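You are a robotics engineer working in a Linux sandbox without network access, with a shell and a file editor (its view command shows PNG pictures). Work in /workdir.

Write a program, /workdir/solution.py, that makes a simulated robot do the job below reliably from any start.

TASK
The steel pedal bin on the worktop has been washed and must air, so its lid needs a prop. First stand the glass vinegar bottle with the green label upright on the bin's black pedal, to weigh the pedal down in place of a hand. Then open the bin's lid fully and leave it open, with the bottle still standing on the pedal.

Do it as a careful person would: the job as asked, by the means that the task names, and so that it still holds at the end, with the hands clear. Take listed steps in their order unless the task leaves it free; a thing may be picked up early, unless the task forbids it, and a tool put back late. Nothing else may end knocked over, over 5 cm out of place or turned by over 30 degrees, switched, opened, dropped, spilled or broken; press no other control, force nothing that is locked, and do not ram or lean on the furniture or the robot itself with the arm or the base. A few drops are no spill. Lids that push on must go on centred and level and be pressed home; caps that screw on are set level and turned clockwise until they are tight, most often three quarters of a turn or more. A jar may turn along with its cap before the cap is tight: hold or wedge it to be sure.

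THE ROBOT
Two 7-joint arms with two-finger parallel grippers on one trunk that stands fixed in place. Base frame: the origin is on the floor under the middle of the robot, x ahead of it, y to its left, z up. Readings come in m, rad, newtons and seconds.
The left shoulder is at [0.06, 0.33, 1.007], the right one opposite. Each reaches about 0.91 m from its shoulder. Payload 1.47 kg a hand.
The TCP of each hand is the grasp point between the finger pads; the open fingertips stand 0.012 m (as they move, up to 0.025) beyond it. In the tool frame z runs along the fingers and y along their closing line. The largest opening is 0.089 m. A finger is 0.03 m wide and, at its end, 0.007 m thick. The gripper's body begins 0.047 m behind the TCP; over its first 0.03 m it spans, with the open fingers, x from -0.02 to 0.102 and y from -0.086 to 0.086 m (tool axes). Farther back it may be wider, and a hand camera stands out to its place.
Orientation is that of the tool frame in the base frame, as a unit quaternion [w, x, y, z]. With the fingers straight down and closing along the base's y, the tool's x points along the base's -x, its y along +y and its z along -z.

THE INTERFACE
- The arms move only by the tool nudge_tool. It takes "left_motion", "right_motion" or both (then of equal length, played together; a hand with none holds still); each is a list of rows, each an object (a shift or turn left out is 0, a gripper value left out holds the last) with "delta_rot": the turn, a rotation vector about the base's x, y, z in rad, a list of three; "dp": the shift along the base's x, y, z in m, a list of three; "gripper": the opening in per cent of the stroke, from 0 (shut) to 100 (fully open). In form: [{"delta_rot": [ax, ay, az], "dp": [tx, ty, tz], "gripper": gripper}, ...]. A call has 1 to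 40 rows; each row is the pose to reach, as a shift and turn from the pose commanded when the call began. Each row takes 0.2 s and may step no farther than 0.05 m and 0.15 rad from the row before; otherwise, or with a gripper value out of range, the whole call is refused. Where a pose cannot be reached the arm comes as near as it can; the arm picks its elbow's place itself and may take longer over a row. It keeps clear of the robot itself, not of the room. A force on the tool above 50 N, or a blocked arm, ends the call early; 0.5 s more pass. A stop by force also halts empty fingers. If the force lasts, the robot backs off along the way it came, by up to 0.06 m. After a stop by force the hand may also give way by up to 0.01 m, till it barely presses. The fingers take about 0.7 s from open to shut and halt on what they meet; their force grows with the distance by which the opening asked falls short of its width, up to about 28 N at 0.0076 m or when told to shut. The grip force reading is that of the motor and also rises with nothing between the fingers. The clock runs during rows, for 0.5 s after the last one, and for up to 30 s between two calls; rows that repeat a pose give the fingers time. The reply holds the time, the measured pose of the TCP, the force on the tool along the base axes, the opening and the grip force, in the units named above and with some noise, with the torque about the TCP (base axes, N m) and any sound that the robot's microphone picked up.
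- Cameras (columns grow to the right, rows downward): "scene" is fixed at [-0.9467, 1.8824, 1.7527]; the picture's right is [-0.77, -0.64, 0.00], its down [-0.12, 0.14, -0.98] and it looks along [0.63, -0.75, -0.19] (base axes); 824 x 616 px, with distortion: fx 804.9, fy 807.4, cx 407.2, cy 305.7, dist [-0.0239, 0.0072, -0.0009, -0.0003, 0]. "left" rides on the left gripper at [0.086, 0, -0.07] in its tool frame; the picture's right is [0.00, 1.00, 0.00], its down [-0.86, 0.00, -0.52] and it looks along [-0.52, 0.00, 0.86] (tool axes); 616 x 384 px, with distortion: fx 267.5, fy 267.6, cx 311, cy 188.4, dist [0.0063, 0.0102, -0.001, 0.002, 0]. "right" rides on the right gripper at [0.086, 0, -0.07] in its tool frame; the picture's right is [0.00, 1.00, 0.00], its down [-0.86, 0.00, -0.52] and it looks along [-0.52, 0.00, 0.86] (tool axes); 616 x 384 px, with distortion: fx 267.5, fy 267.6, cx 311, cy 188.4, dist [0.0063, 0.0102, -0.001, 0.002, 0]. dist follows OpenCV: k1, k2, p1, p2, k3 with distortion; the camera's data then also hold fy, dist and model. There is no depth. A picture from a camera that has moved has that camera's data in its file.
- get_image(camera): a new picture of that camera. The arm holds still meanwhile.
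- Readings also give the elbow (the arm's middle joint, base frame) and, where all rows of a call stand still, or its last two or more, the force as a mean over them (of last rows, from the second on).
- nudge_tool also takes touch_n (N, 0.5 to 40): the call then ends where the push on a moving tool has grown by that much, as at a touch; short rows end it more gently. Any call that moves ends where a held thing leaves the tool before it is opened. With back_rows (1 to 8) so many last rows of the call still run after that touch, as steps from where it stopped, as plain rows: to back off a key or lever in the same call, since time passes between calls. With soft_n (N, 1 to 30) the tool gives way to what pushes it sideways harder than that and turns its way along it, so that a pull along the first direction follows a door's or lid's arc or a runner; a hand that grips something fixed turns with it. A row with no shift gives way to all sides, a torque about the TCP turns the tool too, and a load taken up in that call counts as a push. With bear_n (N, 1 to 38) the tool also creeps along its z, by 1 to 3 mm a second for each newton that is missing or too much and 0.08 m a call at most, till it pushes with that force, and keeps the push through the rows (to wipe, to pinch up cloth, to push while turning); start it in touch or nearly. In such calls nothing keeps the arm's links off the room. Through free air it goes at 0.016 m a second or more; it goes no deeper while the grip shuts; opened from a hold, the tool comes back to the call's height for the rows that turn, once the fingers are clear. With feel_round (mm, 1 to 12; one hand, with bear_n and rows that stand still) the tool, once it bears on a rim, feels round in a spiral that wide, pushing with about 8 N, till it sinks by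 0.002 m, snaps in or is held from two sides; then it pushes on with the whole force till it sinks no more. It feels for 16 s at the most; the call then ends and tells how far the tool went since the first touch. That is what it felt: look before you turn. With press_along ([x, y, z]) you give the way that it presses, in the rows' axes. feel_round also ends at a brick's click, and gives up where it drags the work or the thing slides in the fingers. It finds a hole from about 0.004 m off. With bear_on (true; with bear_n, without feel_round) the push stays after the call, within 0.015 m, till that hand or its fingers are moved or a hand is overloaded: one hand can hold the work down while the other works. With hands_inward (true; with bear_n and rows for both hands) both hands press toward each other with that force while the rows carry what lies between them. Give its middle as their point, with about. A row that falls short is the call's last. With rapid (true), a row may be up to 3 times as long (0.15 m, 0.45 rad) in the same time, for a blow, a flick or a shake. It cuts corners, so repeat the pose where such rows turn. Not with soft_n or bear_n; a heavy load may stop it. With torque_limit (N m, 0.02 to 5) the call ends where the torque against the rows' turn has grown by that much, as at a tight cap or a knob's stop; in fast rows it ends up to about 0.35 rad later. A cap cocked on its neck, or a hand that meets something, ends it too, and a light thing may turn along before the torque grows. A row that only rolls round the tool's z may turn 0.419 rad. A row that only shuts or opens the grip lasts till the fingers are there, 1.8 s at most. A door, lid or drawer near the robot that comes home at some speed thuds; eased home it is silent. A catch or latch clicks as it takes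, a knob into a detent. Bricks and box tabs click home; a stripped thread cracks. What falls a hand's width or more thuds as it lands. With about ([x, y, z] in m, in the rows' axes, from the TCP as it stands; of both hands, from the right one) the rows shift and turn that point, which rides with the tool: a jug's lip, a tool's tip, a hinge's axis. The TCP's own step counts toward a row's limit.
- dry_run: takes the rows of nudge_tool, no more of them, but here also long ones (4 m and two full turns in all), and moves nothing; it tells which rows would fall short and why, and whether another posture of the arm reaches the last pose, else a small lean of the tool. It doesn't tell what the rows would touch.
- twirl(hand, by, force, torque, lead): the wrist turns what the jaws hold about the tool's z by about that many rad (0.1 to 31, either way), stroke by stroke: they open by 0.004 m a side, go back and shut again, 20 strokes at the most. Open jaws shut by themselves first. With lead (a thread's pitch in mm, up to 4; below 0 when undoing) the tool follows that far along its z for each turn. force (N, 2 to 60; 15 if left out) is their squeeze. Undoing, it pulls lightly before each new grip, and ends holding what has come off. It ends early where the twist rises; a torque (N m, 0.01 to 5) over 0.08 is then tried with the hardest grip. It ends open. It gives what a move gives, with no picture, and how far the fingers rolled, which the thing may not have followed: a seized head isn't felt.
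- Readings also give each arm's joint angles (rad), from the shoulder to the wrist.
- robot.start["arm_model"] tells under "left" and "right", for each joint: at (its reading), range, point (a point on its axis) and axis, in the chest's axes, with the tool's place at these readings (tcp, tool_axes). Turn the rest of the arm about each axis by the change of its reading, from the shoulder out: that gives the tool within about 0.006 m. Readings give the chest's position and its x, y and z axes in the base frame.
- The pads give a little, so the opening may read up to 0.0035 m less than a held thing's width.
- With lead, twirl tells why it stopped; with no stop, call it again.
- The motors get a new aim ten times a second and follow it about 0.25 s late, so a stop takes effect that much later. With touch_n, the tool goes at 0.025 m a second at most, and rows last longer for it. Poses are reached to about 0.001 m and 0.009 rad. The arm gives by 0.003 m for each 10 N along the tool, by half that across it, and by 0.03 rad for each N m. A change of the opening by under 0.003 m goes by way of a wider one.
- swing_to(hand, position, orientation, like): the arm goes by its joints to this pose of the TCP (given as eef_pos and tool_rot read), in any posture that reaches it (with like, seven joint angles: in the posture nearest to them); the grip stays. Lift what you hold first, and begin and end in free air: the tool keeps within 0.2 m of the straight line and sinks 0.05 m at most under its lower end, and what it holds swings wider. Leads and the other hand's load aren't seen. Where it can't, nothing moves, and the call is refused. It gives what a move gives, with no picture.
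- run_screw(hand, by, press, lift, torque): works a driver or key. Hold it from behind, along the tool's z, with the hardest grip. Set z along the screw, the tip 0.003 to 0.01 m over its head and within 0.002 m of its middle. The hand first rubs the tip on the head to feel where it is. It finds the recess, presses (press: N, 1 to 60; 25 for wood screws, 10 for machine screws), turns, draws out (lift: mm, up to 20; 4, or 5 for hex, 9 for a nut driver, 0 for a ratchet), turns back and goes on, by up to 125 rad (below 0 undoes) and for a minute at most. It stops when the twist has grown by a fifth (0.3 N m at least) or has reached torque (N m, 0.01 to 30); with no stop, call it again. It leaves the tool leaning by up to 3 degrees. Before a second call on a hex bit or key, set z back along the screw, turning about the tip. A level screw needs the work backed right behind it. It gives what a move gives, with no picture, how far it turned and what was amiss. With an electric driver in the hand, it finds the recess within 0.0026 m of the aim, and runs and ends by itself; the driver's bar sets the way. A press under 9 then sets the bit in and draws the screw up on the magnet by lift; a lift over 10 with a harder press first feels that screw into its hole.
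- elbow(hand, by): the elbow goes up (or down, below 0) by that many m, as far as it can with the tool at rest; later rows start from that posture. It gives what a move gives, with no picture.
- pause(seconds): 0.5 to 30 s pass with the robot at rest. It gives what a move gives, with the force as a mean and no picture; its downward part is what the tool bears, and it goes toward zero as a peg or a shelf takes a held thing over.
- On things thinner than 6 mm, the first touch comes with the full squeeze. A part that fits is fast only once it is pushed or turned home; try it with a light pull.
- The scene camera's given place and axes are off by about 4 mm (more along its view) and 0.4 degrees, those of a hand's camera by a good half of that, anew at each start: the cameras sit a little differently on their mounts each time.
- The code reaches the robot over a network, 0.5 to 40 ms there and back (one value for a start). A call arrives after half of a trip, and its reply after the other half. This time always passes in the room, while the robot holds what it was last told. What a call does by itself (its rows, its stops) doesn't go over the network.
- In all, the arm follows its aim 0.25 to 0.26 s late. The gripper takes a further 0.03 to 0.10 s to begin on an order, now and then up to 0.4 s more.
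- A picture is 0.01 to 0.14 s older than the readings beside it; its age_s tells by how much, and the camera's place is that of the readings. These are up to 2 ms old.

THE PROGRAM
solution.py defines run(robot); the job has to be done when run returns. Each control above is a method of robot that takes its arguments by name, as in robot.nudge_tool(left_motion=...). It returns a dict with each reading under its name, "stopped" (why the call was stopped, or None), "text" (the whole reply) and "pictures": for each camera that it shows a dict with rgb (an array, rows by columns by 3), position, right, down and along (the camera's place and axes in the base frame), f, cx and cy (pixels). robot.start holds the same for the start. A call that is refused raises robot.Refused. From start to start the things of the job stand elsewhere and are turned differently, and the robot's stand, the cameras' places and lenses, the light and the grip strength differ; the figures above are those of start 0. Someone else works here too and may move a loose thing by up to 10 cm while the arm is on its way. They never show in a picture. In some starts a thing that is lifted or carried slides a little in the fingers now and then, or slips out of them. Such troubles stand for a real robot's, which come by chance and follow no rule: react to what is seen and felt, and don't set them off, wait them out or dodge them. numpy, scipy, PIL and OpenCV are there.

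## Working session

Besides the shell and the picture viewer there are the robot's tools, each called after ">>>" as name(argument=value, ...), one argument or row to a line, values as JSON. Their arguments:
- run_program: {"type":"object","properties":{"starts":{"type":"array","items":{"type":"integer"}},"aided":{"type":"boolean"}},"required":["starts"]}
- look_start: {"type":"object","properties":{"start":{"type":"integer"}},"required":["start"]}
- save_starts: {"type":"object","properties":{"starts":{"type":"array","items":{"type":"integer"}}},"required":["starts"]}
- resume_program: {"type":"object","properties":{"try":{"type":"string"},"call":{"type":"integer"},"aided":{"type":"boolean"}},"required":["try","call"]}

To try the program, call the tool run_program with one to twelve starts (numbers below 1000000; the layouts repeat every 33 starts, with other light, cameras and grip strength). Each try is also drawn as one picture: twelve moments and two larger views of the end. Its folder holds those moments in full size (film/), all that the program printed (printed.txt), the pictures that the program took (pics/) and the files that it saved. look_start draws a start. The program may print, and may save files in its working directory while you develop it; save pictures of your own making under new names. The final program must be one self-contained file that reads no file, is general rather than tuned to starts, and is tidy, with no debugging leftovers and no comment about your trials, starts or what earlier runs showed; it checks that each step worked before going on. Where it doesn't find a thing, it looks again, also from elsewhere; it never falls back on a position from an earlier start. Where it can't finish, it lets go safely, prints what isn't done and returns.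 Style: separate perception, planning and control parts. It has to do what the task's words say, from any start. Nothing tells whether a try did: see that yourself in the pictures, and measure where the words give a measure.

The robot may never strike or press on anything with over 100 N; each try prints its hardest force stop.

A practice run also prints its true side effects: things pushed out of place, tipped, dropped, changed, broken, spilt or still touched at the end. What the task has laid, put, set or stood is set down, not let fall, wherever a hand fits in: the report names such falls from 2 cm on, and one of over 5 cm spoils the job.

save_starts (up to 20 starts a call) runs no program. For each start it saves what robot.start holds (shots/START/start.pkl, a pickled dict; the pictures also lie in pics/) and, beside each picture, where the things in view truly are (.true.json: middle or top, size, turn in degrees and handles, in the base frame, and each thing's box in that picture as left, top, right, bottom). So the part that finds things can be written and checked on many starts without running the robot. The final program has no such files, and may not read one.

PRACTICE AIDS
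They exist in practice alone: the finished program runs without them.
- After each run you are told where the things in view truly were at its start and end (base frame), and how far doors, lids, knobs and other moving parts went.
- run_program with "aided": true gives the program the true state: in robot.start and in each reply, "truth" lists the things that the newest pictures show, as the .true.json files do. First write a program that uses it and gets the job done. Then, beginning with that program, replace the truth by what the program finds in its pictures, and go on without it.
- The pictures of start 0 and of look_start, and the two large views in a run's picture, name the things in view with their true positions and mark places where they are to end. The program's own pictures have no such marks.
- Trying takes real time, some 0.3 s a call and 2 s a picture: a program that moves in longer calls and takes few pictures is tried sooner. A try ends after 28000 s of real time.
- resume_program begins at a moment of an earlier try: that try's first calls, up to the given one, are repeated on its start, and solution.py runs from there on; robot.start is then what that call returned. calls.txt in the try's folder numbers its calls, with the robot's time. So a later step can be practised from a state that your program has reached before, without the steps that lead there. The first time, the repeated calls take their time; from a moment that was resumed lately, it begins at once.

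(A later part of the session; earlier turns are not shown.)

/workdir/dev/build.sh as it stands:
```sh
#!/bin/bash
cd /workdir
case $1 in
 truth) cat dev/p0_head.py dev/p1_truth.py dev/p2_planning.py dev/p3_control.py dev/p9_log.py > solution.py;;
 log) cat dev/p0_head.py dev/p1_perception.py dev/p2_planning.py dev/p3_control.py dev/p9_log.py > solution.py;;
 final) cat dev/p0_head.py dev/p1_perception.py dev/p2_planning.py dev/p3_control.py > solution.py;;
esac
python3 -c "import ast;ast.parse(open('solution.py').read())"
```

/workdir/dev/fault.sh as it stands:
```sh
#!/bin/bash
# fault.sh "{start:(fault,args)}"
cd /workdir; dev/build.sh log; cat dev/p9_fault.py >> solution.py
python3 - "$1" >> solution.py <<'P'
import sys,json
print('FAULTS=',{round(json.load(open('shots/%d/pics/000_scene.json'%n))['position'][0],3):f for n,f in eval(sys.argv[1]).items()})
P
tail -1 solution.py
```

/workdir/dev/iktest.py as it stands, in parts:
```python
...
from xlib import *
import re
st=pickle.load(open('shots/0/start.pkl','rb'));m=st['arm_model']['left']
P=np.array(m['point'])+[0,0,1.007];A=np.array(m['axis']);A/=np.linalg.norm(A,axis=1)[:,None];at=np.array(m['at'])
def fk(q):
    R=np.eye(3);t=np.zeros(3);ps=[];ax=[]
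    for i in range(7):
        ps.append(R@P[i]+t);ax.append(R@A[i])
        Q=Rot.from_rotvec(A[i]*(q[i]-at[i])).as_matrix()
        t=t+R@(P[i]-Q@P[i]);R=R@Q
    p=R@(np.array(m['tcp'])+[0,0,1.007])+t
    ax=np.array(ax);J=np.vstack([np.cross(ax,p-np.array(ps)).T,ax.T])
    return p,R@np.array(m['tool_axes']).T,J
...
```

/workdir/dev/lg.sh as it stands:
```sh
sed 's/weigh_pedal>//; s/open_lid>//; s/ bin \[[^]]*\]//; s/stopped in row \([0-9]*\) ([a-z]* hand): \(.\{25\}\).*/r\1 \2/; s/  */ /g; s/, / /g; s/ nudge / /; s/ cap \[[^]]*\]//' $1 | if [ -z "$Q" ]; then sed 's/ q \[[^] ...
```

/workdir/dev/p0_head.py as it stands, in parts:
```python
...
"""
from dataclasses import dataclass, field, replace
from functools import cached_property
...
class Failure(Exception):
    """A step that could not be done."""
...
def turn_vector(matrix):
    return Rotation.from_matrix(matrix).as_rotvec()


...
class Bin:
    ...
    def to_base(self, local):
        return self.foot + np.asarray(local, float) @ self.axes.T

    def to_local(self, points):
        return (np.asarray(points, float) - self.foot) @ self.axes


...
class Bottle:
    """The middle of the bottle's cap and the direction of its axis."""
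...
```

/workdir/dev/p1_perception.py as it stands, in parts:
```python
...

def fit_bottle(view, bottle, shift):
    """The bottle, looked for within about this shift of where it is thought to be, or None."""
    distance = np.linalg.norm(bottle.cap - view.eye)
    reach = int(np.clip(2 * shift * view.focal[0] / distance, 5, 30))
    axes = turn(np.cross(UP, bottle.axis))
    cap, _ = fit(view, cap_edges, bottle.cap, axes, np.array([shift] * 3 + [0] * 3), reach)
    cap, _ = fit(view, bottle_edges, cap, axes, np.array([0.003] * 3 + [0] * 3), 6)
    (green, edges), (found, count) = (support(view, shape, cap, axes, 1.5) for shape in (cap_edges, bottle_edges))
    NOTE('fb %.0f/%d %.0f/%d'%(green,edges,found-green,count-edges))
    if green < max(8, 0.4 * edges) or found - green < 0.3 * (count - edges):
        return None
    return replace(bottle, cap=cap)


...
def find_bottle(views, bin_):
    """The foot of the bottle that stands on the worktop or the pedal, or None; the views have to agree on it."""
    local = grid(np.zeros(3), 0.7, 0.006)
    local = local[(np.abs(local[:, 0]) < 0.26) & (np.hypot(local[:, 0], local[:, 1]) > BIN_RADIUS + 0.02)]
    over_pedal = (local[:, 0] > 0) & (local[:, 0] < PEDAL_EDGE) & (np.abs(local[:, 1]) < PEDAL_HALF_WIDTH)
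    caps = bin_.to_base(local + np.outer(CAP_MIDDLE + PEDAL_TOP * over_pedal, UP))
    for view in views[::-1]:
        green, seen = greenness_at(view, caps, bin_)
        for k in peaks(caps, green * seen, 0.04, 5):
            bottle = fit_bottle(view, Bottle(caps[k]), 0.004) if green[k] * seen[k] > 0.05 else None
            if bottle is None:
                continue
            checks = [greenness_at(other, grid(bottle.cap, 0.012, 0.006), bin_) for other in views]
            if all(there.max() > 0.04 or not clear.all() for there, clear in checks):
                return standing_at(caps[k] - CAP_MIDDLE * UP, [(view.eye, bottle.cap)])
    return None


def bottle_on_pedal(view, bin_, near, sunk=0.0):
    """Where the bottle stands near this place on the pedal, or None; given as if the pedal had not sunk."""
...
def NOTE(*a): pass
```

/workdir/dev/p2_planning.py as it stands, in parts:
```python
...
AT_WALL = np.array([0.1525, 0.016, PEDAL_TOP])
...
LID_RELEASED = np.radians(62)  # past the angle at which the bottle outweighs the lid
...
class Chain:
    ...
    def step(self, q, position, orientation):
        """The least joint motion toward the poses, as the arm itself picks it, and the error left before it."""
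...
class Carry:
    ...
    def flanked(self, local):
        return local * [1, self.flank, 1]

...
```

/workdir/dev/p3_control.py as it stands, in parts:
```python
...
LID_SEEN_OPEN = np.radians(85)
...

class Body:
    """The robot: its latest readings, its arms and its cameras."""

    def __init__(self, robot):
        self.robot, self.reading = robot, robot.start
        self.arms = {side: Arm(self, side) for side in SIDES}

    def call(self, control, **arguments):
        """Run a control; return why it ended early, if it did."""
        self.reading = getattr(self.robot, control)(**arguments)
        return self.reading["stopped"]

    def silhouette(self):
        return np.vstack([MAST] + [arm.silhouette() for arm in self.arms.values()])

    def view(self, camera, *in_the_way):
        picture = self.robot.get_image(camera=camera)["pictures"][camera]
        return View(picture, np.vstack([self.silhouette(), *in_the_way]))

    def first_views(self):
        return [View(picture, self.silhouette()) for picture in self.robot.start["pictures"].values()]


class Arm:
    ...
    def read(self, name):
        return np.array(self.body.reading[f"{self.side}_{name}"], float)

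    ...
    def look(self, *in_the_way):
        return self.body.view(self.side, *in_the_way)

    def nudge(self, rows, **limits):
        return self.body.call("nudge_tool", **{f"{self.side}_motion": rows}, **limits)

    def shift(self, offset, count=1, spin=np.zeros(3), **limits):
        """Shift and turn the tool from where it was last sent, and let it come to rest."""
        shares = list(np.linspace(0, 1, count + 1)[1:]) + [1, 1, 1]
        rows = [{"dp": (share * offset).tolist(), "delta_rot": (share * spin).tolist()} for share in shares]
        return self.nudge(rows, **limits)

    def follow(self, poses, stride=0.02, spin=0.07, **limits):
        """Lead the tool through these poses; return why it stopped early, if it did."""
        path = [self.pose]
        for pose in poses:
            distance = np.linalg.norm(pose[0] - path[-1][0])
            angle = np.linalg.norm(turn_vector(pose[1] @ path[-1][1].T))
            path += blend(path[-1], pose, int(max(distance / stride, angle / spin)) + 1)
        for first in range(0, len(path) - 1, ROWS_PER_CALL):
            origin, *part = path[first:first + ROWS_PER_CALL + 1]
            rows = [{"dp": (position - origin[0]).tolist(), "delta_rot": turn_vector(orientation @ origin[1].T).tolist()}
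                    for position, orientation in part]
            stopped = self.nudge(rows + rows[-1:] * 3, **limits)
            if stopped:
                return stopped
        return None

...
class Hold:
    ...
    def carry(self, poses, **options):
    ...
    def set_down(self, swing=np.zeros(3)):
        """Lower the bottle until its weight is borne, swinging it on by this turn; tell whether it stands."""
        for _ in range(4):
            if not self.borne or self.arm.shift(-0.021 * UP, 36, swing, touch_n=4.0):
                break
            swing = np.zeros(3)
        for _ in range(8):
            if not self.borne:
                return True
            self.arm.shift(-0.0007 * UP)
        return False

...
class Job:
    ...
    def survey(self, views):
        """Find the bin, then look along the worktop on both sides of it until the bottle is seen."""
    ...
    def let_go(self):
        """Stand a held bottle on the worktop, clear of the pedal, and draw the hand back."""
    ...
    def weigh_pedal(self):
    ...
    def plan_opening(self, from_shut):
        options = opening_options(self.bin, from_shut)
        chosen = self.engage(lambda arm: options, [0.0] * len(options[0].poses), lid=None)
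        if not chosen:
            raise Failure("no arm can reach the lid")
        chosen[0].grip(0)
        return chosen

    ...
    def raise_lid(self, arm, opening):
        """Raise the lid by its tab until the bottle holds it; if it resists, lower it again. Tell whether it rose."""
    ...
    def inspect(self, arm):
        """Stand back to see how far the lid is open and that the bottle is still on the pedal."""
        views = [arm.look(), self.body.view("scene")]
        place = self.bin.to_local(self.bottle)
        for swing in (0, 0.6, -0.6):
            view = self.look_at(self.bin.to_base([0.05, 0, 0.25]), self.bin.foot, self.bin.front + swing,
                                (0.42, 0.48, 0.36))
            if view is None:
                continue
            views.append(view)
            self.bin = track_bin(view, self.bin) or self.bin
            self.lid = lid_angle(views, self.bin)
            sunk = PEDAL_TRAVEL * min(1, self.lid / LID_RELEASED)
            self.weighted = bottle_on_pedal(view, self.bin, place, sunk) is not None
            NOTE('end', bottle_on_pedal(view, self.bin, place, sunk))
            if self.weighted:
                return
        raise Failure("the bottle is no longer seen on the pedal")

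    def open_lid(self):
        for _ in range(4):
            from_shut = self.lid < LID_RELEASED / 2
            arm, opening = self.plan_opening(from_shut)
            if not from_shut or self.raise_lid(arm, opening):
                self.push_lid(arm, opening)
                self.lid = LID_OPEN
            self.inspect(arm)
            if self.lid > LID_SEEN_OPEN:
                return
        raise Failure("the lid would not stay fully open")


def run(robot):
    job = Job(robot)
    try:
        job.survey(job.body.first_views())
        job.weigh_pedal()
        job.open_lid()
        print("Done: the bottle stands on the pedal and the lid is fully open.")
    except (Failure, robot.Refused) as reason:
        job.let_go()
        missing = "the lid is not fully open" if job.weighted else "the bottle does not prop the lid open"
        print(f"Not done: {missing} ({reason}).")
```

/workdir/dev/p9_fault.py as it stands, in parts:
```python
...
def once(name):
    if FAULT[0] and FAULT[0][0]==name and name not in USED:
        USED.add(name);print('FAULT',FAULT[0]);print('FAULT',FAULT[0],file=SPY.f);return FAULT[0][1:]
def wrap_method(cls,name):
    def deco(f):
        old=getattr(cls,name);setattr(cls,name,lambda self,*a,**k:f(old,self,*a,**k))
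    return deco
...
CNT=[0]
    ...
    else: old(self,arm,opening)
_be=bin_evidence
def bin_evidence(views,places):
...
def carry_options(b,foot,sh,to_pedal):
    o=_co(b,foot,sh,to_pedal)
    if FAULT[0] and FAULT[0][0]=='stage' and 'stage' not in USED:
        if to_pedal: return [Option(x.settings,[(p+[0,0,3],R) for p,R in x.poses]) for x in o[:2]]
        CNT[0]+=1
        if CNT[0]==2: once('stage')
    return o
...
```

```bash
cd /workdir; dev/lg.sh runs/020_start44/log.txt | tail -125 | cut -c1-230
```

```text
30 IMG left survey>survey_bin>look_at B [0.197 0.167 0.033] tilt 90 lid -0.0
 .. fitbin 57/92
 .. yaw [36.4 10.4]
31 t92 l survey>look_at>travel>travel p [0.1986 0.5602 1.3179] F [-0.3 0.1 -0.3] T [0.0 -0.02 -0.01] w 0.0528 B [0.197 0.167 0.033] tilt 90 lid -0.0 
 PLAN left cost 0.02 rise 0.00 dev 0.01 
32 IMG left survey>look_at B [0.197 0.167 0.033] tilt 90 lid -0.0
 .. fitbin 97/146
 .. yaw [31.2 17.1]
 .. fb 14/40 15/80
 .. fb 13/40 15/80
 .. fb 12/40 13/80
 .. fb 6/39 9/80
 .. fb 7/22 16/80
 .. fb 14/40 12/80
 .. fb 13/40 13/80
 .. fb 20/39 26/80
 .. fb 6/39 12/80
 .. fb 14/40 11/80
33 t101 l survey>look_at>travel>travel p [0.3995 0.5676 1.3184] F [-0.3 -0.6 0.2] T [0.01 -0.01 0.0] w 0.0528 B [0.197 0.167 0.033] tilt 90 lid -0.0 
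 PLAN left cost 0.41 rise 0.00 dev 0.03 
34 IMG left survey>look_at B [0.197 0.167 0.033] tilt 90 lid -0.0
 .. fb 14/40 15/80
 .. fb 13/40 15/80
 .. fb 12/40 13/80
 .. fb 6/39 9/80
 .. fb 7/22 16/80
35 t107 l survey>look_at>travel>travel p [-0.0505 0.5659 1.3194] F [-0.3 0.7 -0.3] T [0.01 0.01 -0.01] w 0.0528 B [0.197 0.167 0.033] tilt 90 lid -0.0 
 PLAN left cost 0.71 rise 0.00 dev 0.01 
36 IMG left survey>look_at B [0.197 0.167 0.033] tilt 90 lid -0.0
 .. fitbin 100/153
 .. yaw [30.3 15.3]
 .. fb 21/39 19/63
37 t118 l plan_carry>travel>travel p [-0.2424 0.9029 1.2488] F [-0.9 0.0 0.5] T [0.0 0.01 0.0] w 0.0528 B [0.197 0.167 0.033] tilt 90 lid -0.0 
38 t119 elbow l plan_carry>travel>travel p [-0.2424 0.903 1.2491] F [-0.5 -0.7 0.3] T [-0.01 0.03 0.02] w 0.0528 B [0.197 0.167 0.033] tilt 90 lid -0.0 
 PLAN left cost 2.20 rise 1.00 dev 0.01 Carry(pitch=np.float64(0.6981317007977318) pick_yaw=np.float64(2.0564312839373136) swivel=np.float64(-0.4919171910298159) flank=-1 to_pedal=True)
39 t121 l pick>grip p [-0.2427 0.9029 1.2486] F [-0.8 0.0 0.0] T [0.0 -0.04 -0.02] w 0.0658 B [0.197 0.167 0.033] tilt 90 lid -0.0 
40 IMG left pick>close_in B [0.197 0.167 0.033] tilt 90 lid -0.0
 .. fb 7/40 8/30
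41 t122 l pick p [-0.2426 0.9033 1.2492] F [-0.1 0.3 0.5] T [-0.01 -0.02 -0.01] w 0.0658 B [0.197 0.167 0.033] tilt 90 lid -0.0 
42 IMG left weigh_pedal B [0.197 0.167 0.033] tilt 90 lid -0.0
43 IMG scene weigh_pedal B [0.197 0.167 0.033] tilt 90 lid -0.0
 .. place [0.0483 0.8403 0.9175] [81.5 19.1]
44 t130 l survey>survey_bin>look_at>travel>travel p [0.047 0.5533 1.3787] F [-0.1 0.6 0.0] T [0.0 0.01 0.0] w 0.0658 B [0.197 0.167 0.033] tilt 90 lid -0.0 
 PLAN left cost 3.47 rise 0.00 dev 0.02 
45 IMG left survey>survey_bin>look_at B [0.197 0.167 0.033] tilt 90 lid -0.0
 .. fitbin 82/143
 .. yaw [35.2 11.3]
46 t137 l survey>look_at>travel>travel p [0.1977 0.5624 1.3171] F [0.9 0.1 -0.7] T [0.0 -0.01 0.01] w 0.0658 B [0.197 0.167 0.033] tilt 90 lid -0.0 
 PLAN left cost 0.04 rise 0.00 dev 0.01 
47 IMG left survey>look_at B [0.197 0.167 0.033] tilt 90 lid -0.0
 .. fitbin 94/141
 .. yaw [28.4 17.3]
 .. fb 14/40 13/80
 .. fb 14/40 16/80
 .. fb 12/40 13/80
 .. fb 11/40 13/80
 .. fb 14/40 14/80
 .. fb 13/30 15/53
 .. fb 15/40 17/80
 .. fb 11/40 13/80
 .. fb 15/40 14/80
48 t145 l survey>look_at>travel>travel p [0.3936 0.5591 1.3178] F [-0.1 0.2 0.0] T [-0.03 0.02 -0.02] w 0.0658 B [0.197 0.167 0.033] tilt 90 lid -0.0 
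 PLAN left cost 0.41 rise 0.00 dev 0.01 
49 IMG left survey>look_at B [0.197 0.167 0.033] tilt 90 lid -0.0
 .. fb 14/40 13/80
 .. fb 14/40 16/80
 .. fb 12/40 13/80
 .. fb 11/40 13/80
50 t150 l survey>look_at>travel>travel p [-0.0092 0.5859 1.3187] F [0.2 0.7 0.0] T [0.01 -0.01 0.01] w 0.0658 B [0.197 0.167 0.033] tilt 90 lid -0.0 
 PLAN left cost 1.19 rise 0.00 dev 0.02 
51 IMG left survey>look_at B [0.197 0.167 0.033] tilt 90 lid -0.0
 .. fitbin 100/149
 .. yaw [32.9 15.2]
 .. fb 14/40 18/80
 .. fb 18/40 28/80
52 t164 l plan_carry>travel>travel p [-0.2329 0.9234 1.2514] F [0.4 -0.3 0.0] T [0.04 0.03 0.01] w 0.0658 B [0.197 0.167 0.033] tilt 90 lid -0.0 
 PLAN left cost 2.14 rise 0.00 dev 0.02 Carry(pitch=np.float64(0.8726646259971648) pick_yaw=np.float64(2.0281186486545097) swivel=np.float64(-0.7191909677530175) flank=-1 to_pedal=True)
53 t166 l pick>grip p [-0.2328 0.9233 1.2514] F [0.7 0.0 0.4] T [0.0 0.01 -0.02] w 0.0658 B [0.197 0.167 0.033] tilt 90 lid -0.0 
54 IMG left pick>close_in B [0.197 0.167 0.033] tilt 90 lid -0.0
 .. fb 7/39 16/55
55 t167 l pick p [-0.2328 0.9234 1.2505] F [-0.3 -0.5 0.0] T [0.01 -0.03 0.0] w 0.0658 B [0.197 0.167 0.033] tilt 90 lid -0.0 
56 IMG left weigh_pedal B [0.197 0.167 0.033] tilt 90 lid -0.0
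57 IMG scene weigh_pedal B [0.197 0.167 0.033] tilt 90 lid -0.0
 .. place [0.0484 0.8402 0.9174] [80.2 20. ]
58 t175 l survey>survey_bin>look_at>travel>travel p [0.0496 0.4989 1.3876] F [-0.9 -0.2 0.4] T [-0.01 0.01 0.01] w 0.0658 B [0.197 0.167 0.033] tilt 90 lid -0.0 
 PLAN left cost 3.82 rise 0.00 dev 0.01 
59 IMG left survey>survey_bin>look_at B [0.197 0.167 0.033] tilt 90 lid -0.0
 .. fitbin 108/175
 .. yaw [32.7 12.9]
60 t181 l survey>look_at>travel>travel p [0.1981 0.561 1.3161] F [-0.3 -0.3 0.6] T [0.01 0.01 -0.01] w 0.0658 B [0.197 0.167 0.033] tilt 90 lid -0.0 
 PLAN left cost 0.03 rise 0.00 dev 0.01 
61 IMG left survey>look_at B [0.197 0.167 0.033] tilt 90 lid -0.0
 .. fitbin 95/140
 .. yaw [29.6 15.2]
 .. fb 12/40 15/80
 .. fb 13/40 15/80
 .. fb 11/40 12/80
 .. fb 11/40 12/80
 .. fb 13/39 14/80
 .. fb 22/39 21/69
62 t195 l plan_carry>travel>travel p [-0.27 0.9214 1.2514] F [-0.6 0.8 0.7] T [0.01 -0.01 0.02] w 0.0658 B [0.197 0.167 0.033] tilt 90 lid -0.0 
 PLAN left cost 2.52 rise 0.00 dev 0.24 Carry(pitch=np.float64(0.8726646259971648) pick_yaw=np.float64(1.7870096512089229) swivel=np.float64(-0.2170469195256164) flank=-1 to_pedal=True)
63 t196 l pick>grip p [-0.2699 0.9214 1.2514] F [0.1 0.8 -0.2] T [-0.01 0.0 -0.02] w 0.0658 B [0.197 0.167 0.033] tilt 90 lid -0.0 
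64 IMG left pick>close_in B [0.197 0.167 0.033] tilt 90 lid -0.0
 .. fb 0/40 7/50
65 t198 l pick p [-0.2699 0.9214 1.2515] F [-0.2 0.5 1.0] T [0.04 -0.01 0.02] w 0.0658 B [0.197 0.167 0.033] tilt 90 lid -0.0 
66 IMG left weigh_pedal B [0.197 0.167 0.033] tilt 90 lid -0.0
67 IMG scene weigh_pedal B [0.197 0.167 0.033] tilt 90 lid -0.0
 .. place [0.0478 0.8406 0.9175] [79.9 18.7]
68 t205 l survey>survey_bin>look_at>travel>travel p [0.1084 0.5665 1.3184] F [-0.7 0.5 -0.1] T [0.02 -0.01 0.0] w 0.0658 B [0.197 0.167 0.033] tilt 90 lid -0.0 
 PLAN left cost 3.13 rise 0.00 dev 0.02 
69 IMG left survey>survey_bin>look_at B [0.197 0.167 0.033] tilt 90 lid -0.0
 .. fitbin 84/129
 .. yaw [33.3 16.2]
70 t212 l survey>look_at>travel>travel p [0.1986 0.5603 1.3195] F [-0.4 0.6 -0.5] T [0.03 0.02 0.0] w 0.0658 B [0.197 0.167 0.033] tilt 90 lid -0.0 
 PLAN left cost 0.01 rise 0.00 dev 0.01 
71 IMG left survey>look_at B [0.197 0.167 0.033] tilt 90 lid -0.0
 .. fitbin 95/142
 .. yaw [28.8 18.3]
 .. fb 9/40 13/80
 .. fb 13/40 16/80
 .. fb 11/40 12/80
 .. fb 10/39 14/80
 .. fb 5/19 17/80
 .. fb 10/20 25/48
```

```bash
cd /workdir; ls runs/020_start44/pics | tr '\n' ' '; ls runs/020_start39/pics | tr '\n' ' '; python3 - <<'P'
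from PIL import Image
import glob
fs=[glob.glob('runs/020_start44/pics/*%s*left.png'%n)[0] for n in ('036','040')]+[glob.glob('runs/020_start39/pics/*%s*left.png'%n)[0] for n in ('031','034')]
W=Image.new('RGB',(1232,768))
for i,f in enumerate(fs): W.paste(Image.open(f),((i%2)*616,(i//2)*384))
W.save('/tmp/fp.png')
P
```

```text
000_left.json 000_left.png 000_right.json 000_right.png 000_scene.json 000_scene.png 004_left.json 004_left.png 007_left.json 007_left.png 011_left.json 011_left.png 015_left.json 015_left.png 018_left.json 018_left.png 019_scene.json 019_scene.png 024_left.json 024_left.png 027_left.json 027_left.png 028_scene.json 028_scene.png 035_left.json 035_left.png 036_scene.json 036_scene.png 039_left.json 039_left.png 042_left.json 042_left.png 045_left.json 045_left.png 048_left.json 048_left.png 053_left.json 053_left.png 055_left.json 055_left.png 056_scene.json 056_scene.png 059_left.json 059_left.png 062_left.json 062_left.png 065_left.json 065_left.png 067_left.json 067_left.png 071_left.json 071_left.png 073_left.json 073_left.png 074_scene.json 074_scene.png 076_left.json 076_left.png 079_left.json 079_left.png 083_left.json 083_left.png 085_left.json 085_left.png 086_scene.json 086_scene.png 088_left.json 088_left.png 091_left.json 091_left.png 000_left.json 000_left.png 000_right.json 000_right.png 000_scene.json 000_scene.png 003_left.json 003_left.png 006_left.json 006_left.png 010_left.json 010_left.png 014_left.json 014_left.png 016_left.json 016_left.png 017_scene.json 017_scene.png 023_left.json 023_left.png 026_left.json 026_left.png 027_scene.json 027_scene.png 034_left.json 034_left.png 035_scene.json 035_scene.png 038_left.json 038_left.png 041_left.json 041_left.png 045_left.json 045_left.png 047_left.json 047_left.png 048_scene.json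 048_scene.png 051_left.json 051_left.png 054_left.json 054_left.png 057_left.json 057_left.png 061_left.json 061_left.png 065_left.json 065_left.png Traceback (most recent call last):
  File "<stdin>", line 3, in <module>
IndexError: list index out of range
```

View /tmp/fp.png

```text
The path /tmp/fp.png does not exist. Please provide a valid path.
```

```bash
cd /workdir; python3 - <<'P'
from PIL import Image
fs=['runs/020_start44/pics/048_left.png','runs/020_start44/pics/053_left.png','runs/020_start39/pics/041_left.png','runs/020_start39/pics/045_left.png']
W=Image.new('RGB',(1232,768))
for i,f in enumerate(fs): W.paste(Image.open(f),((i%2)*616,(i//2)*384))
W.save('/tmp/fp.png')
P
```

```text
(no output)
```

View /tmp/fp.png

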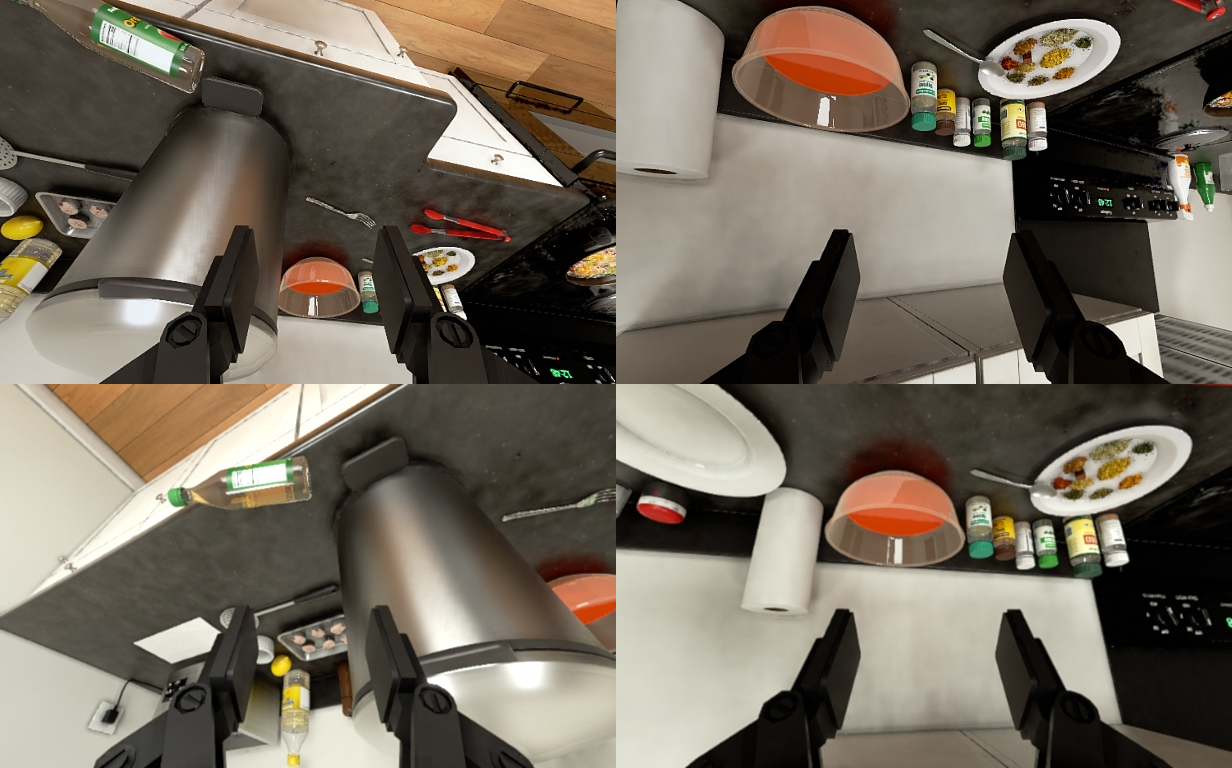

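```bash
cd /workdir; python3 - <<'P'
import glob,re
T=[];F=[]
for f in sorted(glob.glob('runs/01[6-9]_*/log.txt')+glob.glob('runs/020_*/log.txt')):
    L=open(f).read().split('\n');step=None;cur=[]
    tipped=False
    for i,l in enumerate(L):
        if 'tilt 90' in l: tipped=True
        m=re.search(r'\.\. fb (\d+)/(\d+) (-?\d+)/(\d+)',l)
        if 'IMG' in l: step=l
        if m and 'survey' in step:
            g,e,a,b=map(int,m.groups())
            last='plan_carry' in L[i+1]
            ok=g>=max(8,.4*e) and a>=.3*b
            (T if last and not tipped else F).append((round(g/max(e,1),2),round(a/max(b,1),2),e,b,f[5:-8],ok))
print(len(T));
for t in sorted(T)[:12]: print(t)
print()
for t in sorted(T,key=lambda t:t[1])[:12]: print(t)
print('false')
for t in sorted(F,key=lambda t:-t[1])[:20]: print(t)
P
ls dev/data.py; cat dev/data.py | head -60; cat dev/t_all.py
```

```text
51
(0.67, 0.72, 21, 67, '018_start2001', True)
(0.68, 0.74, 19, 80, '020_start38', True)
(0.69, 0.7, 39, 80, '018_start2002', True)
(0.74, 0.6, 31, 80, '020_start37', True)
(0.74, 0.71, 27, 72, '019_start40', True)
(0.78, 0.68, 27, 73, '020_start40', True)
(0.79, 0.78, 39, 80, '020_start37', True)
(0.82, 0.59, 39, 80, '020_start55', True)
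(0.82, 0.76, 40, 80, '018_start2010', True)
(0.83, 0.62, 18, 77, '017_start1015', True)
(0.83, 0.78, 24, 77, '019_start36', True)
(0.85, 0.63, 20, 79, '018_start2005', True)

(0.82, 0.59, 39, 80, '020_start55', True)
(0.74, 0.6, 31, 80, '020_start37', True)
(0.92, 0.61, 37, 80, '020_start41', True)
(0.83, 0.62, 18, 77, '017_start1015', True)
(0.92, 0.62, 39, 80, '019_start41', True)
(0.85, 0.63, 20, 79, '018_start2005', True)
(0.9, 0.65, 39, 80, '017_start1018', True)
(0.9, 0.67, 30, 75, '020_start43', True)
(0.78, 0.68, 27, 73, '020_start40', True)
(0.95, 0.69, 39, 80, '016_start19', True)
(0.87, 0.69, 39, 80, '017_start1017', True)
(0.9, 0.69, 40, 80, '018_start2003', True)
false
(0.95, 0.84, 38, 80, '019_start42', True)
(0.9, 0.81, 39, 80, '019_start34', True)
(0.95, 0.8, 39, 80, '019_start33', True)
(0.5, 0.52, 20, 48, '020_start44', True)
(0.04, 0.42, 23, 80, '019_start34', False)
(0.45, 0.35, 40, 80, '020_start44', True)
(0.51, 0.33, 39, 80, '020_start44', True)
(0.59, 0.31, 39, 80, '020_start39', True)
(0.54, 0.3, 39, 63, '020_start44', True)
(0.56, 0.3, 39, 69, '020_start44', True)
(0.51, 0.29, 39, 76, '020_start39', False)
(0.43, 0.28, 30, 53, '020_start44', False)
(0.56, 0.23, 25, 80, '016_start21', False)
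(0.35, 0.23, 40, 80, '020_start44', False)
(0.33, 0.21, 40, 80, '017_start1017', False)
(0.3, 0.21, 40, 80, '018_start2006', False)
(0.32, 0.21, 38, 80, '019_start38', False)
(0.32, 0.21, 38, 80, '020_start38', False)
(0.38, 0.21, 40, 80, '020_start44', False)
(0.26, 0.21, 19, 80, '020_start44', False)
dev/data.py
import json,pickle,glob,os,sys,numpy as np
from PIL import Image
sys.path.insert(0,'/workdir/dev')
def module(parts=('p0_head','p1_perception','p2_planning','p3_control')):
    import types
    m=types.ModuleType('sol');sys.modules['sol']=m
    for p in parts:
        f='/workdir/dev/%s.py'%p;exec(compile(open(f).read(),f,'exec'),m.__dict__)
    return m
def pic(f):
    c=json.load(open(f.replace('.png','.json')));c['rgb']=np.array(Image.open(f).convert('RGB'))
    for k in('position','right','down','along'): c[k]=np.array(c[k])
    return c
def note(T,l):
    for t in l or []:
        if t['name']=='lid' and (abs(t['size'][0]-.032)>.002 or abs(t['size'][2]-.018)>.003): continue
        if t['name']=='condiment bottle' and abs(t['size'][2]-.233)>.003: continue
        T[t['name']]=t
def true_bin(S,T):
    p=T['pedal'];f=S.unit((np.array(p['centre'])-p['pivot'])*[1,1,0]);c=np.cross(p['axis'],S.UP);a=S.bearing(c*np.sign(c@f))
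    a=np.round(a/(np.pi/4))*np.pi/4 if abs(S.wrap(4*a*2))/8<.012 else a
    return S.Bin(np.array(p['pivot'])*[1,1,0]+.095*S.heading(a)+[0,0,.914],a)
_L={}
def layout_truth(n):
    if not _L:
        for d in glob.glob('/workdir/shots/*'):
            T=_L.setdefault(int(d.split('/')[-1])%33,{})
            for f in glob.glob(d+'/pics/*.true.json'):
                j=json.load(open(f));note(T,j if isinstance(j,list) else j.get('things'))
    return _L[n%33]
class R:
    def __init__(s,start): s.start=start
def shot(S,n):
    st=pickle.load(open('/workdir/shots/%d/start.pkl'%n,'rb'))
    b=S.Body(R(st));return b,dict(zip(st['pictures'],b.first_views())),layout_truth(n)
SHOTS=sorted(int(d.split('/')[-1]) for d in glob.glob('/workdir/shots/*'))
def run_views(S,d,want=None):
    st=pickle.load(open(d+'/start.pkl','rb'));st['pictures']={c:pic(d+'/pics/000_%s.png'%c) for c in('scene','left','right')}
    b=S.Body(R(st));first=b.first_views() if want is None or want('first',0) else None
    fs=[f for f in sorted(glob.glob(d+'/pics/*.png')) if not os.path.basename(f).startswith('000')]
    out=[]
    for k,(f,v) in enumerate(zip(fs,json.load(open(d+'/views.json')))):
        if want and not want(v['step'],k): continue
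        b.reading=v['reading'];v['file']=f;v['view']=S.View(pic(f),b.silhouette());v['k']=k
        v['pose']=b.arms[v['camera']].pose if v['camera']!='scene' else None
        out.append(v)
    return b,first,out
def overlay(S,view,items,scale=2,box=None):
    import cv2
    im=cv2.resize((view.rgb**.6*255).astype('u1'),None,fx=scale,fy=scale,interpolation=cv2.INTER_CUBIC)
    for shape,o,ax in items:
        p,px,n,k=S.laid_on(view,shape,o,ax)
        if not len(p): continue
        off,cl=view.crossings(px,n,k,3);q=(cl*np.exp(-.5*off**2)).max(1)
        for u,nn,kk,qq in zip(px,n,k,q):
            c=(0,255,0) if qq>.5 else (255,255,0) if qq>.2 else (255,0,0)
            u=(u+.5)*scale-.5;cv2.circle(im,tuple(np.round(u*16).astype(int)),24,c,-1,cv2.LINE_AA,4)
            if kk: cv2.line(im,tuple(np.round(u).astype(int)),tuple(np.round(u+6*nn).astype(int)),(0,255,255))
    if box: im=im[box[1]*scale:box[3]*scale,box[0]*scale:box[2]*scale]
    return im
import sys,time;sys.path.insert(0,'/workdir/dev')
from data import *
np.set_printoptions(precision=1,suppress=True,linewidth=250,sign=' ')
S=module();rng=np.random.default_rng(0);N=[];S.NOTE=lambda *a:N.append(' '.join(map(str,a)))
for d in sys.argv[1:]:
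    b,f,V=run_views(S,d,lambda s,k:s!='first');B=None;bo=None;sights=[];out=[d[-7:]];held=None;lidv=[];N.clear()
    if len(V)<11: continue
    for v in V:
        w=v['view'];K=v['known'];TB=true_bin(S,K);st=v['step']
        c=np.array(K['condiment bottle']['centre'])
        cap=np.array(K.get('lid',{'centre':c+[0,0,.1]})['centre']);ax=S.unit(cap-c) if K['condiment bottle']['tilt'] else S.UP;cap=c+.109*ax
        eb=lambda X:None if X is None else TB.to_local(X.foot)*1000
        eo=lambda p:(p-cap)@TB.axes*1000
        if v['k']<2:
            X=S.fit_bin(w,TB.foot+rng.normal(0,.03,3));B=X or B or TB
            out+=['yaw %.1f'%np.degrees(S.wrap(X.front-TB.front)) if X else 'NOBIN']
            if v['k']==1: bo=S.find_bottle([V[0]['view'],w],B);out+=['bin',eb(B),'find',bo and eo(bo.cap)];bo=bo or S.Bottle(cap)
        elif st.endswith('pick'):
            X=S.fit_bottle(w,bo,.005)
            if X is None: out+=['NOCAP',N[-1]];continue
            sights.append((w.eye,X.cap));bo=S.Bottle(S.triangulate(bo.cap*[1,1,0]+[0,0,B.foot[2]+.225],(.02,.02,.003),sights))
            if v['k']==4: out+=['tri',eo(bo.cap)]
        elif st.endswith('check'):
            p,R=v['pose']
            if held is None: held=(bo.cap-p)@R;up=S.UP@R
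            X=S.fit_bottle(w,S.Bottle(p+R@held,R@up),.004,.05)
            if X is None: out+=['NOHELD',N[-1]];continue
            cp=S.triangulate(p+R@held,(.0015,.0015,.01),[(w.eye,X.cap)]);held=(cp-p)@R
            if v['k']==9:
                B2=S.track_bin(w,B);out+=['| hover rel',B2 and eo(cp)-eb(B2),'old',(eo(cp)-eb(B))[:1],'tilt',np.degrees((X.axis-ax)@TB.axes)[:2]];B=B2 or B
        elif st=='weigh_pedal':
            X=S.fit_bottle(w,S.Bottle(B.to_base([.1525,.016,.044+.225])),.006);B2=S.track_bin(w,B)
            out+=['| stood',X and B2 and (eo(X.cap)-eb(B2))]
        elif st.startswith('open'):
            lidv.append(w)
            if 'look' in st:
                a=S.lid_angle(lidv,B);out+=[N[-1]]
                X=S.fit_bottle(w,S.Bottle(B.to_base([.177,.016,.26]),B.axes@[.11,0,.994]),.008,.03);out+=['end',X is not None]
    print(*out)
```

```bash
cd /workdir; python3 - <<'P'
import glob,re,collections
D=collections.defaultdict(list)
for f in sorted(glob.glob('runs/01[6-9]_*/log.txt')+glob.glob('runs/020_*/log.txt')):
    L=open(f).read().split('\n');step=None;tipped=False
    for i,l in enumerate(L):
        if 'tilt 90' in l: tipped=True
        m=re.search(r'\.\. fb (\d+)/(\d+) (-?\d+)/(\d+)',l)
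        if 'IMG' in l: step=l.split()[3]
        if m and 'survey' not in step and not tipped:
            g,e,a,b=map(int,m.groups())
            D[step.split('>')[-1]].append((round(g/max(e,1)+a/max(b,1),2),round(g/max(e,1),2),round(a/max(b,1),2),e,b,f[5:-8]))
for k,v in D.items():
    print(k,len(v))
    for t in sorted(set(v))[:9]: print('  ',t)
P
```

```text
close_in 160
   (0.17, 0.0, 0.17, 39, 52, '019_start33')
   (1.25, 0.57, 0.68, 40, 50, '017_start1014')
   (1.26, 0.8, 0.46, 40, 56, '018_start2002')
   (1.31, 0.71, 0.6, 41, 50, '018_start2004')
   (1.34, 0.72, 0.62, 40, 26, '019_start38')
   (1.36, 0.92, 0.44, 39, 16, '020_start55')
   (1.37, 0.73, 0.63, 41, 52, '020_start37')
   (1.37, 0.75, 0.62, 40, 26, '020_start38')
   (1.4, 0.78, 0.62, 41, 52, '019_start37')
weigh_pedal 41
   (1.48, 0.93, 0.56, 40, 18, '019_start39')
   (1.48, 0.95, 0.53, 40, 30, '018_start2005')
   (1.53, 0.95, 0.58, 40, 43, '017_start1019')
   (1.54, 0.93, 0.61, 40, 18, '020_start55')
   (1.54, 0.93, 0.62, 40, 42, '017_start1016')
   (1.54, 0.93, 0.62, 40, 42, '018_start2009')
   (1.55, 0.95, 0.6, 40, 42, '018_start2006')
   (1.57, 0.93, 0.64, 40, 28, '018_start2010')
   (1.58, 0.93, 0.66, 40, 44, '019_start41')
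look_at 86
   (0.44, 0.03, 0.41, 39, 80, '019_start40')
   (1.48, 0.82, 0.66, 39, 80, '019_start40')
   (1.52, 0.95, 0.57, 37, 80, '019_start41')
   (1.53, 0.95, 0.59, 37, 80, '019_start41')
   (1.55, 0.85, 0.7, 39, 80, '017_start1014')
   (1.56, 0.89, 0.66, 38, 80, '017_start1017')
   (1.58, 0.87, 0.71, 39, 80, '018_start2004')
   (1.59, 0.86, 0.72, 37, 80, '018_start2002')
   (1.62, 0.95, 0.68, 38, 80, '020_start41')
```

```bash
cd /workdir; python3 - <<'P'
import re
def sub(f,a,b):
    s=open(f).read();assert s.count(a)==1,(f,a,s.count(a));open(f,'w').write(s.replace(a,b))
p1='dev/p1_perception.py';p3='dev/p3_control.py'
sub(p1,'''def fit_bottle(view, bottle, shift):
    """The bottle, looked for within about this shift of where it is thought to be, or None."""
''','''def fit_bottle(view, bottle, shift, least=0.0):
    """The bottle within about this shift of where it is thought to be, with the least share of its edges, or None."""
''')
sub(p1,'''or found - green < 0.3 * (count - edges):''','''or found - green < 0.3 * (count - edges) or found < least * count:''')
sub(p1,'''fit_bottle(view, Bottle(caps[k]), 0.004) if''','''fit_bottle(view, Bottle(caps[k]), 0.004, least=0.5) if''')
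sub('dev/p0_head.py','from dataclasses import','from contextlib import suppress\nfrom dataclasses import')
sub(p3,'''        job.let_go()
        missing''','''        with suppress(robot.Refused):
            job.let_go()
        missing''')
open('dev/final.py','w').write('''import re
parts=[]
for p in ('p0_head','p1_perception','p2_planning','p3_control'):
    s=''.join(l for l in open('/workdir/dev/%s.py'%p) if 'NOTE(' not in l)
    parts.append(s.strip('\\n')+'\\n')
open('/workdir/solution.py','w').write('\\n\\n'.join(parts))
''')
sub('dev/build.sh','final) cat dev/p0_head.py dev/p1_perception.py dev/p2_planning.py dev/p3_control.py > solution.py;;','final) python3 dev/final.py;;')
P
dev/build.sh final; wc -l solution.py; python3 -m pyflakes solution.py 2>&1 | head; python3 -m pycodestyle --max-line-length=120 solution.py 2>&1 | head; awk 'length>120{print NR": "length}' solution.py
python3 - <<'P'
import ast,re,collections
s=open('/workdir/solution.py').read();t=ast.parse(s)
words=collections.Counter(re.findall(r'[A-Za-z_]\w*',s))
names=set()
for n in ast.walk(t):
    if isinstance(n,(ast.FunctionDef,ast.ClassDef)): names.add(n.name)
    if isinstance(n,ast.Name) and isinstance(n.ctx,ast.Store): names.add(n.id)
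    if isinstance(n,ast.Attribute) and isinstance(n.ctx,ast.Store): names.add(n.attr)
    if isinstance(n,ast.alias): names.add(n.asname or n.name)
print('once:',[n for n in names if words[n]<2])
for f in ast.walk(t):
    if isinstance(f,ast.FunctionDef):
        st={n.id for n in ast.walk(f) if isinstance(n,ast.Name) and isinstance(n.ctx,ast.Store)}|{a.arg for a in f.args.args}
        ld={n.id for n in ast.walk(f) if isinstance(n,ast.Name) and isinstance(n.ctx,ast.Load)}
        u=st-ld-{'_','self'}
        if u: print(f.name,u)
print(re.findall(r'\n{4,}',s))
P
```

```text
1561 solution.py
python3.13: No module named pyflakes
python3.13: No module named pycodestyle
1148: 121
once: ['run']
[]
```

```bash
cd /workdir; python3 - <<'P'
def sub(f,a,b):
    s=open(f).read();assert s.count(a)==1,(f,a,s.count(a));open(f,'w').write(s.replace(a,b))
p3='dev/p3_control.py'
sub(p3,'''            rows = [{"dp": (position - origin[0]).tolist(), "delta_rot": turn_vector(orientation @ origin[1].T).tolist()}
                    for position, orientation in part]
''','''            rows = [row(position - origin[0], turn_vector(orientation @ origin[1].T)) for position, orientation in part]
''')
sub(p3,'''        rows = [{"dp": (share * offset).tolist(), "delta_rot": (share * spin).tolist()} for share in shares]
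        return self.nudge(rows, **limits)
''','''        return self.nudge([row(share * offset, share * spin) for share in shares], **limits)
''')
sub(p3,'''class Body:
''','''def row(shift, spin):
    return {"dp": shift.tolist(), "delta_rot": spin.tolist()}


class Body:
''')
sub(p3,'''is open and that the bottle is still''','''is open and whether the bottle is still''')
sub(p3,'''        raise Failure("the bottle is no longer seen on the pedal")
''','''        if self.lid > 0:
            raise Failure("the lid is raised, but the bottle is not seen on the pedal")
''')
sub(p3,'''            self.inspect(arm)
            if self.lid > LID_SEEN_OPEN:
                return
''','''            self.inspect(arm)
            if self.lid > LID_SEEN_OPEN:
                return
            if not self.weighted:
                self.survey([self.body.view("scene")])
                self.weigh_pedal()
''')
f='dev/p9_fault.py'
sub(f,"FAULT[0][0]=='stage' and","FAULT[0][0] in('stage','off') and")
sub(f,"if CNT[0]==2: once('stage')","if CNT[0]==2: USED.add('stage')")
sub(f,"_be=bin_evidence",'''@wrap_method(Job,'bring')
def _(old,self,carry):
    old(self,carry)
    if once('off') is not None: self.weighted=True;self.bottle=self.bin.to_base(carry.flanked(AT_WALL))
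_be=bin_evidence''')
P
grep -n "row\b" dev/p1_perception.py | head; dev/fault.sh "{45:('off',),46:('off',),47:('weak',3,.3,.0008,99),48:('weak',2,.5,.0008,99)}"
```

```text
7:# An edge is a row of point (3), tangent (3) and kind. The kinds: any contrast; darker on
46:        """How far one sees before the robot is in the way, for each fourth row and column."""
86:        column, row = whole[..., 0], whole[..., 1]
88:        free = self.free_range[row // 4, column // 4] > np.linalg.norm(points - self.eye, axis=-1)
89:        return pixels, column, row, inside & free
97:        pixels, column, row, seen = self.locate(points)
100:        return self.edge_evidence[direction % DIRECTIONS, row, column] * seen
FAULTS= {-0.06: ('off',), 0.349: ('off',), 0.093: ('weak', 3, 0.3, 0.0008, 99), 1.124: ('weak', 2, 0.5, 0.0008, 99)}
```

```bash
cd /workdir; python3 - <<'P'
def sub(f,a,b):
    s=open(f).read();assert s.count(a)==1,(f,a,s.count(a));open(f,'w').write(s.replace(a,b))
p3='dev/p3_control.py'
sub(p3,'''            rows = [row(position - origin[0], turn_vector(orientation @ origin[1].T)) for position, orientation in part]
''','''            rows = [motion_row(position - origin[0], turn_vector(orientation @ origin[1].T))
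                    for position, orientation in part]
''')
sub(p3,'[row(share','[motion_row(share')
sub(p3,'def row(','def motion_row(')
P
dev/fault.sh "{45:('off',),46:('off',),47:('weak',3,.3,.0008,99),48:('weak',2,.5,.0008,99)}"
```

```text
FAULTS= {-0.06: ('off',), 0.349: ('off',), 0.093: ('weak', 3, 0.3, 0.0008, 99), 1.124: ('weak', 2, 0.5, 0.0008, 99)}
```

>>> run_program(
  starts=[45,46,47,48],
  aided=true,
)

```text
start 45: the program ran to its end; ended at 161 s after 46 calls; force stops 0; side effects: none; picture: runs/021_start45/film.png
truly, at the start (base frame, m): condiment bottle middle [0.526, -0.746, 1.03], turned 64.0 degrees; pedal middle [0.44, -0.3, 0.953], turned to -0.0 degrees (shut 0.0, open 6.0); pedal bin lid middle [0.589, -0.3, 1.277], turned to -0.0 degrees (shut 0.0, open 94.0); pedal bin middle [0.59, -0.3, 1.086], turned -90.0 degrees
truly, at the end (base frame, m): condiment bottle middle [0.428, -0.398, 1.03], turned 55.0 degrees; pedal middle [0.44, -0.3, 0.953], turned to -0.0 degrees (shut 0.0, open 6.0); pedal bin lid middle [0.738, -0.3, 1.388], turned to 94.0 degrees (shut 0.0, open 94.0); lid middle [0.428, -0.398, 1.141], turned 55.0 degrees
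truly, parts that move: pedal turns from 0 (shut) to 6 (open) degrees: -0 at the start, -0 to -0 on the way, -0 at the end; pedal bin lid turns from 0 (shut) to 94 (open) degrees: -0 at the start, -0 to 94 on the way, 94 at the end; middle drawer slides from 0 (shut) to 380 (open) mm: 0 at the start, 0 to 0 on the way, 0 at the end; plate cupboard door turns from 0 (shut) to 92 (open) degrees: 0 at the start, 0 to 0 on the way, 0 at the end
FAULT ('off',)
Not done: the bottle does not prop the lid open (the lid is raised, but the bottle is not seen on the pedal).
46 calls; cpu 37 B [0.162 0.098 0.116] tilt 0 cap [0.162 0.098 0.227] bin [ 0.59 -0.3 ] lid 94.0

start 46: the program ran to its end; ended at 157 s after 45 calls; force stops 0; side effects: none; picture: runs/021_start46/film.png
truly, at the start (base frame, m): condiment bottle middle [0.384, -0.672, 1.03], turned -132.0 degrees; pedal middle [0.523, -0.382, 0.953], turned to -0.0 degrees (shut 0.0, open 6.0); pedal bin lid middle [0.629, -0.487, 1.277], turned to -0.0 degrees (shut 0.0, open 94.0); lid middle [0.384, -0.672, 1.141], turned -132.0 degrees; pedal bin middle [0.629, -0.488, 1.086], turned -135.0 degrees
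truly, at the end (base frame, m): condiment bottle middle [0.442, -0.439, 1.03], turned -130.0 degrees; pedal middle [0.523, -0.382, 0.953], turned to -0.0 degrees (shut 0.0, open 6.0); pedal bin lid middle [0.734, -0.593, 1.388], turned to 94.0 degrees (shut 0.0, open 94.0); lid middle [0.442, -0.439, 1.141], turned -130.0 degrees
truly, parts that move: pedal turns from 0 (shut) to 6 (open) degrees: -0 at the start, -0 to -0 on the way, -0 at the end; pedal bin lid turns from 0 (shut) to 94 (open) degrees: -0 at the start, -0 to 94 on the way, 94 at the end; middle drawer slides from 0 (shut) to 380 (open) mm: 0 at the start, 0 to 0 on the way, 0 at the end; utensil drawer slides from 0 (shut) to 380 (open) mm: 0 at the start, 0 to 0 on the way, 0 at the end; plate cupboard door turns from 0 (shut) to 92 (open) degrees: 0 at the start, 0 to 0 on the way, 0 at the end
FAULT ('off',)
Not done: the bottle does not prop the lid open (the lid is raised, but the bottle is not seen on the pedal).
45 calls; cpu 39 B [0.1673 0.0983 0.116 ] tilt 0 cap [0.1673 0.0983 0.227 ] bin [ 0.63  -0.488] lid 94.0

start 47: the program ran to its end; ended at 152 s after 47 calls; force stops 0; side effects: none; picture: runs/021_start47/film.png
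truly, at the start (base frame, m): condiment bottle middle [0.8, 0.086, 1.03], turned -124.0 degrees; pedal middle [0.453, 0.382, 0.953], turned to -0.0 degrees (shut 0.0, open 6.0); pedal bin lid middle [0.558, 0.487, 1.277], turned to -0.0 degrees (shut 0.0, open 94.0); pedal bin middle [0.559, 0.488, 1.086], turned -45.0 degrees
truly, at the end (base frame, m): condiment bottle middle [0.451, 0.361, 1.046], turned -92.0 degrees; pedal middle [0.453, 0.383, 0.925], turned to 6.5 degrees (shut 0.0, open 6.0); pedal bin lid middle [0.663, 0.593, 1.388], turned to 94.0 degrees (shut 0.0, open 94.0); lid middle [0.442, 0.353, 1.156], turned -92.0 degrees
truly, parts that move: pedal turns from 0 (shut) to 6 (open) degrees: -0 at the start, -0 to 6.5 on the way, 6.5 at the end; pedal bin lid turns from 0 (shut) to 94 (open) degrees: -0 at the start, -0 to 94 on the way, 94 at the end; middle drawer slides from 0 (shut) to 380 (open) mm: 0 at the start, 0 to 0 on the way, 0 at the end; plate cupboard door turns from 0 (shut) to 92 (open) degrees: 0 at the start, 0 to 0 on the way, 0 at the end
Done: the bottle stands on the pedal and the lid is fully open.
47 calls; cpu 30 B [0.1659 0.0134 0.132 ] tilt 7 cap [0.1779 0.0127 0.242 ] bin [0.559 0.488] lid 94.0

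start 48: the program ran to its end; ended at 208 s after 75 calls; force stops 0; side effects: none; picture: runs/021_start48/film.png
truly, at the start (base frame, m): condiment bottle middle [0.748, 0.303, 1.03], turned 175.0 degrees; pedal middle [0.453, 0.453, 0.953], turned to -0.0 degrees (shut 0.0, open 6.0); pedal bin lid middle [0.558, 0.558, 1.277], turned to -0.0 degrees (shut 0.0, open 94.0); pedal bin middle [0.559, 0.559, 1.086], turned -45.0 degrees; lid middle [0.748, 0.303, 1.141], turned 175.0 degrees
truly, at the end (base frame, m): condiment bottle middle [0.456, 0.429, 1.046], turned 173.0 degrees; pedal middle [0.453, 0.453, 0.925], turned to 6.5 degrees (shut 0.0, open 6.0); pedal bin lid middle [0.663, 0.663, 1.388], turned to 94.0 degrees (shut 0.0, open 94.0); lid middle [0.447, 0.42, 1.156], turned 173.0 degrees
truly, parts that move: pedal turns from 0 (shut) to 6 (open) degrees: -0 at the start, -0 to 6.5 on the way, 6.5 at the end; pedal bin lid turns from 0 (shut) to 94 (open) degrees: -0 at the start, -0 to 94 on the way, 94 at the end; middle drawer slides from 0 (shut) to 380 (open) mm: 0 at the start, 0 to 0 on the way, 0 at the end; plate cupboard door turns from 0 (shut) to 92 (open) degrees: 0 at the start, 0 to 0 on the way, 0 at the end
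FAULT ('weak', 2, 0.5, 0.0008, 99)
Looking again: the hand no longer bears the bottle.
Done: the bottle stands on the pedal and the lid is fully open.
75 calls; cpu 44 B [0.1645 0.0191 0.132 ] tilt 7 cap [0.1772 0.0191 0.242 ] bin [0.559 0.559] lid 94.0
```

```bash
cd /workdir; python3 - <<'P'
def sub(f,a,b):
    s=open(f).read();assert s.count(a)==1,(f,a,s.count(a));open(f,'w').write(s.replace(a,b))
p3='dev/p3_control.py'
sub(p3,'''        for _ in range(4):
            from_shut = self.lid < LID_RELEASED / 2
            arm, opening = self.plan_opening(from_shut)
            if not from_shut or self.raise_lid(arm, opening):
''','''        for attempt in range(5):
            from_shut = self.lid < LID_RELEASED / 2
            arm, opening = self.plan_opening(from_shut)
            in_place = attempt > 0 or bottle_on_pedal(arm.look(), self.bin, self.bin.to_local(self.bottle)) is not None
            if in_place and (not from_shut or self.raise_lid(arm, opening)):
''')
P
dev/fault.sh "{45:('off',),46:('off',)}"
```

```text
FAULTS= {-0.06: ('off',), 0.349: ('off',)}
```

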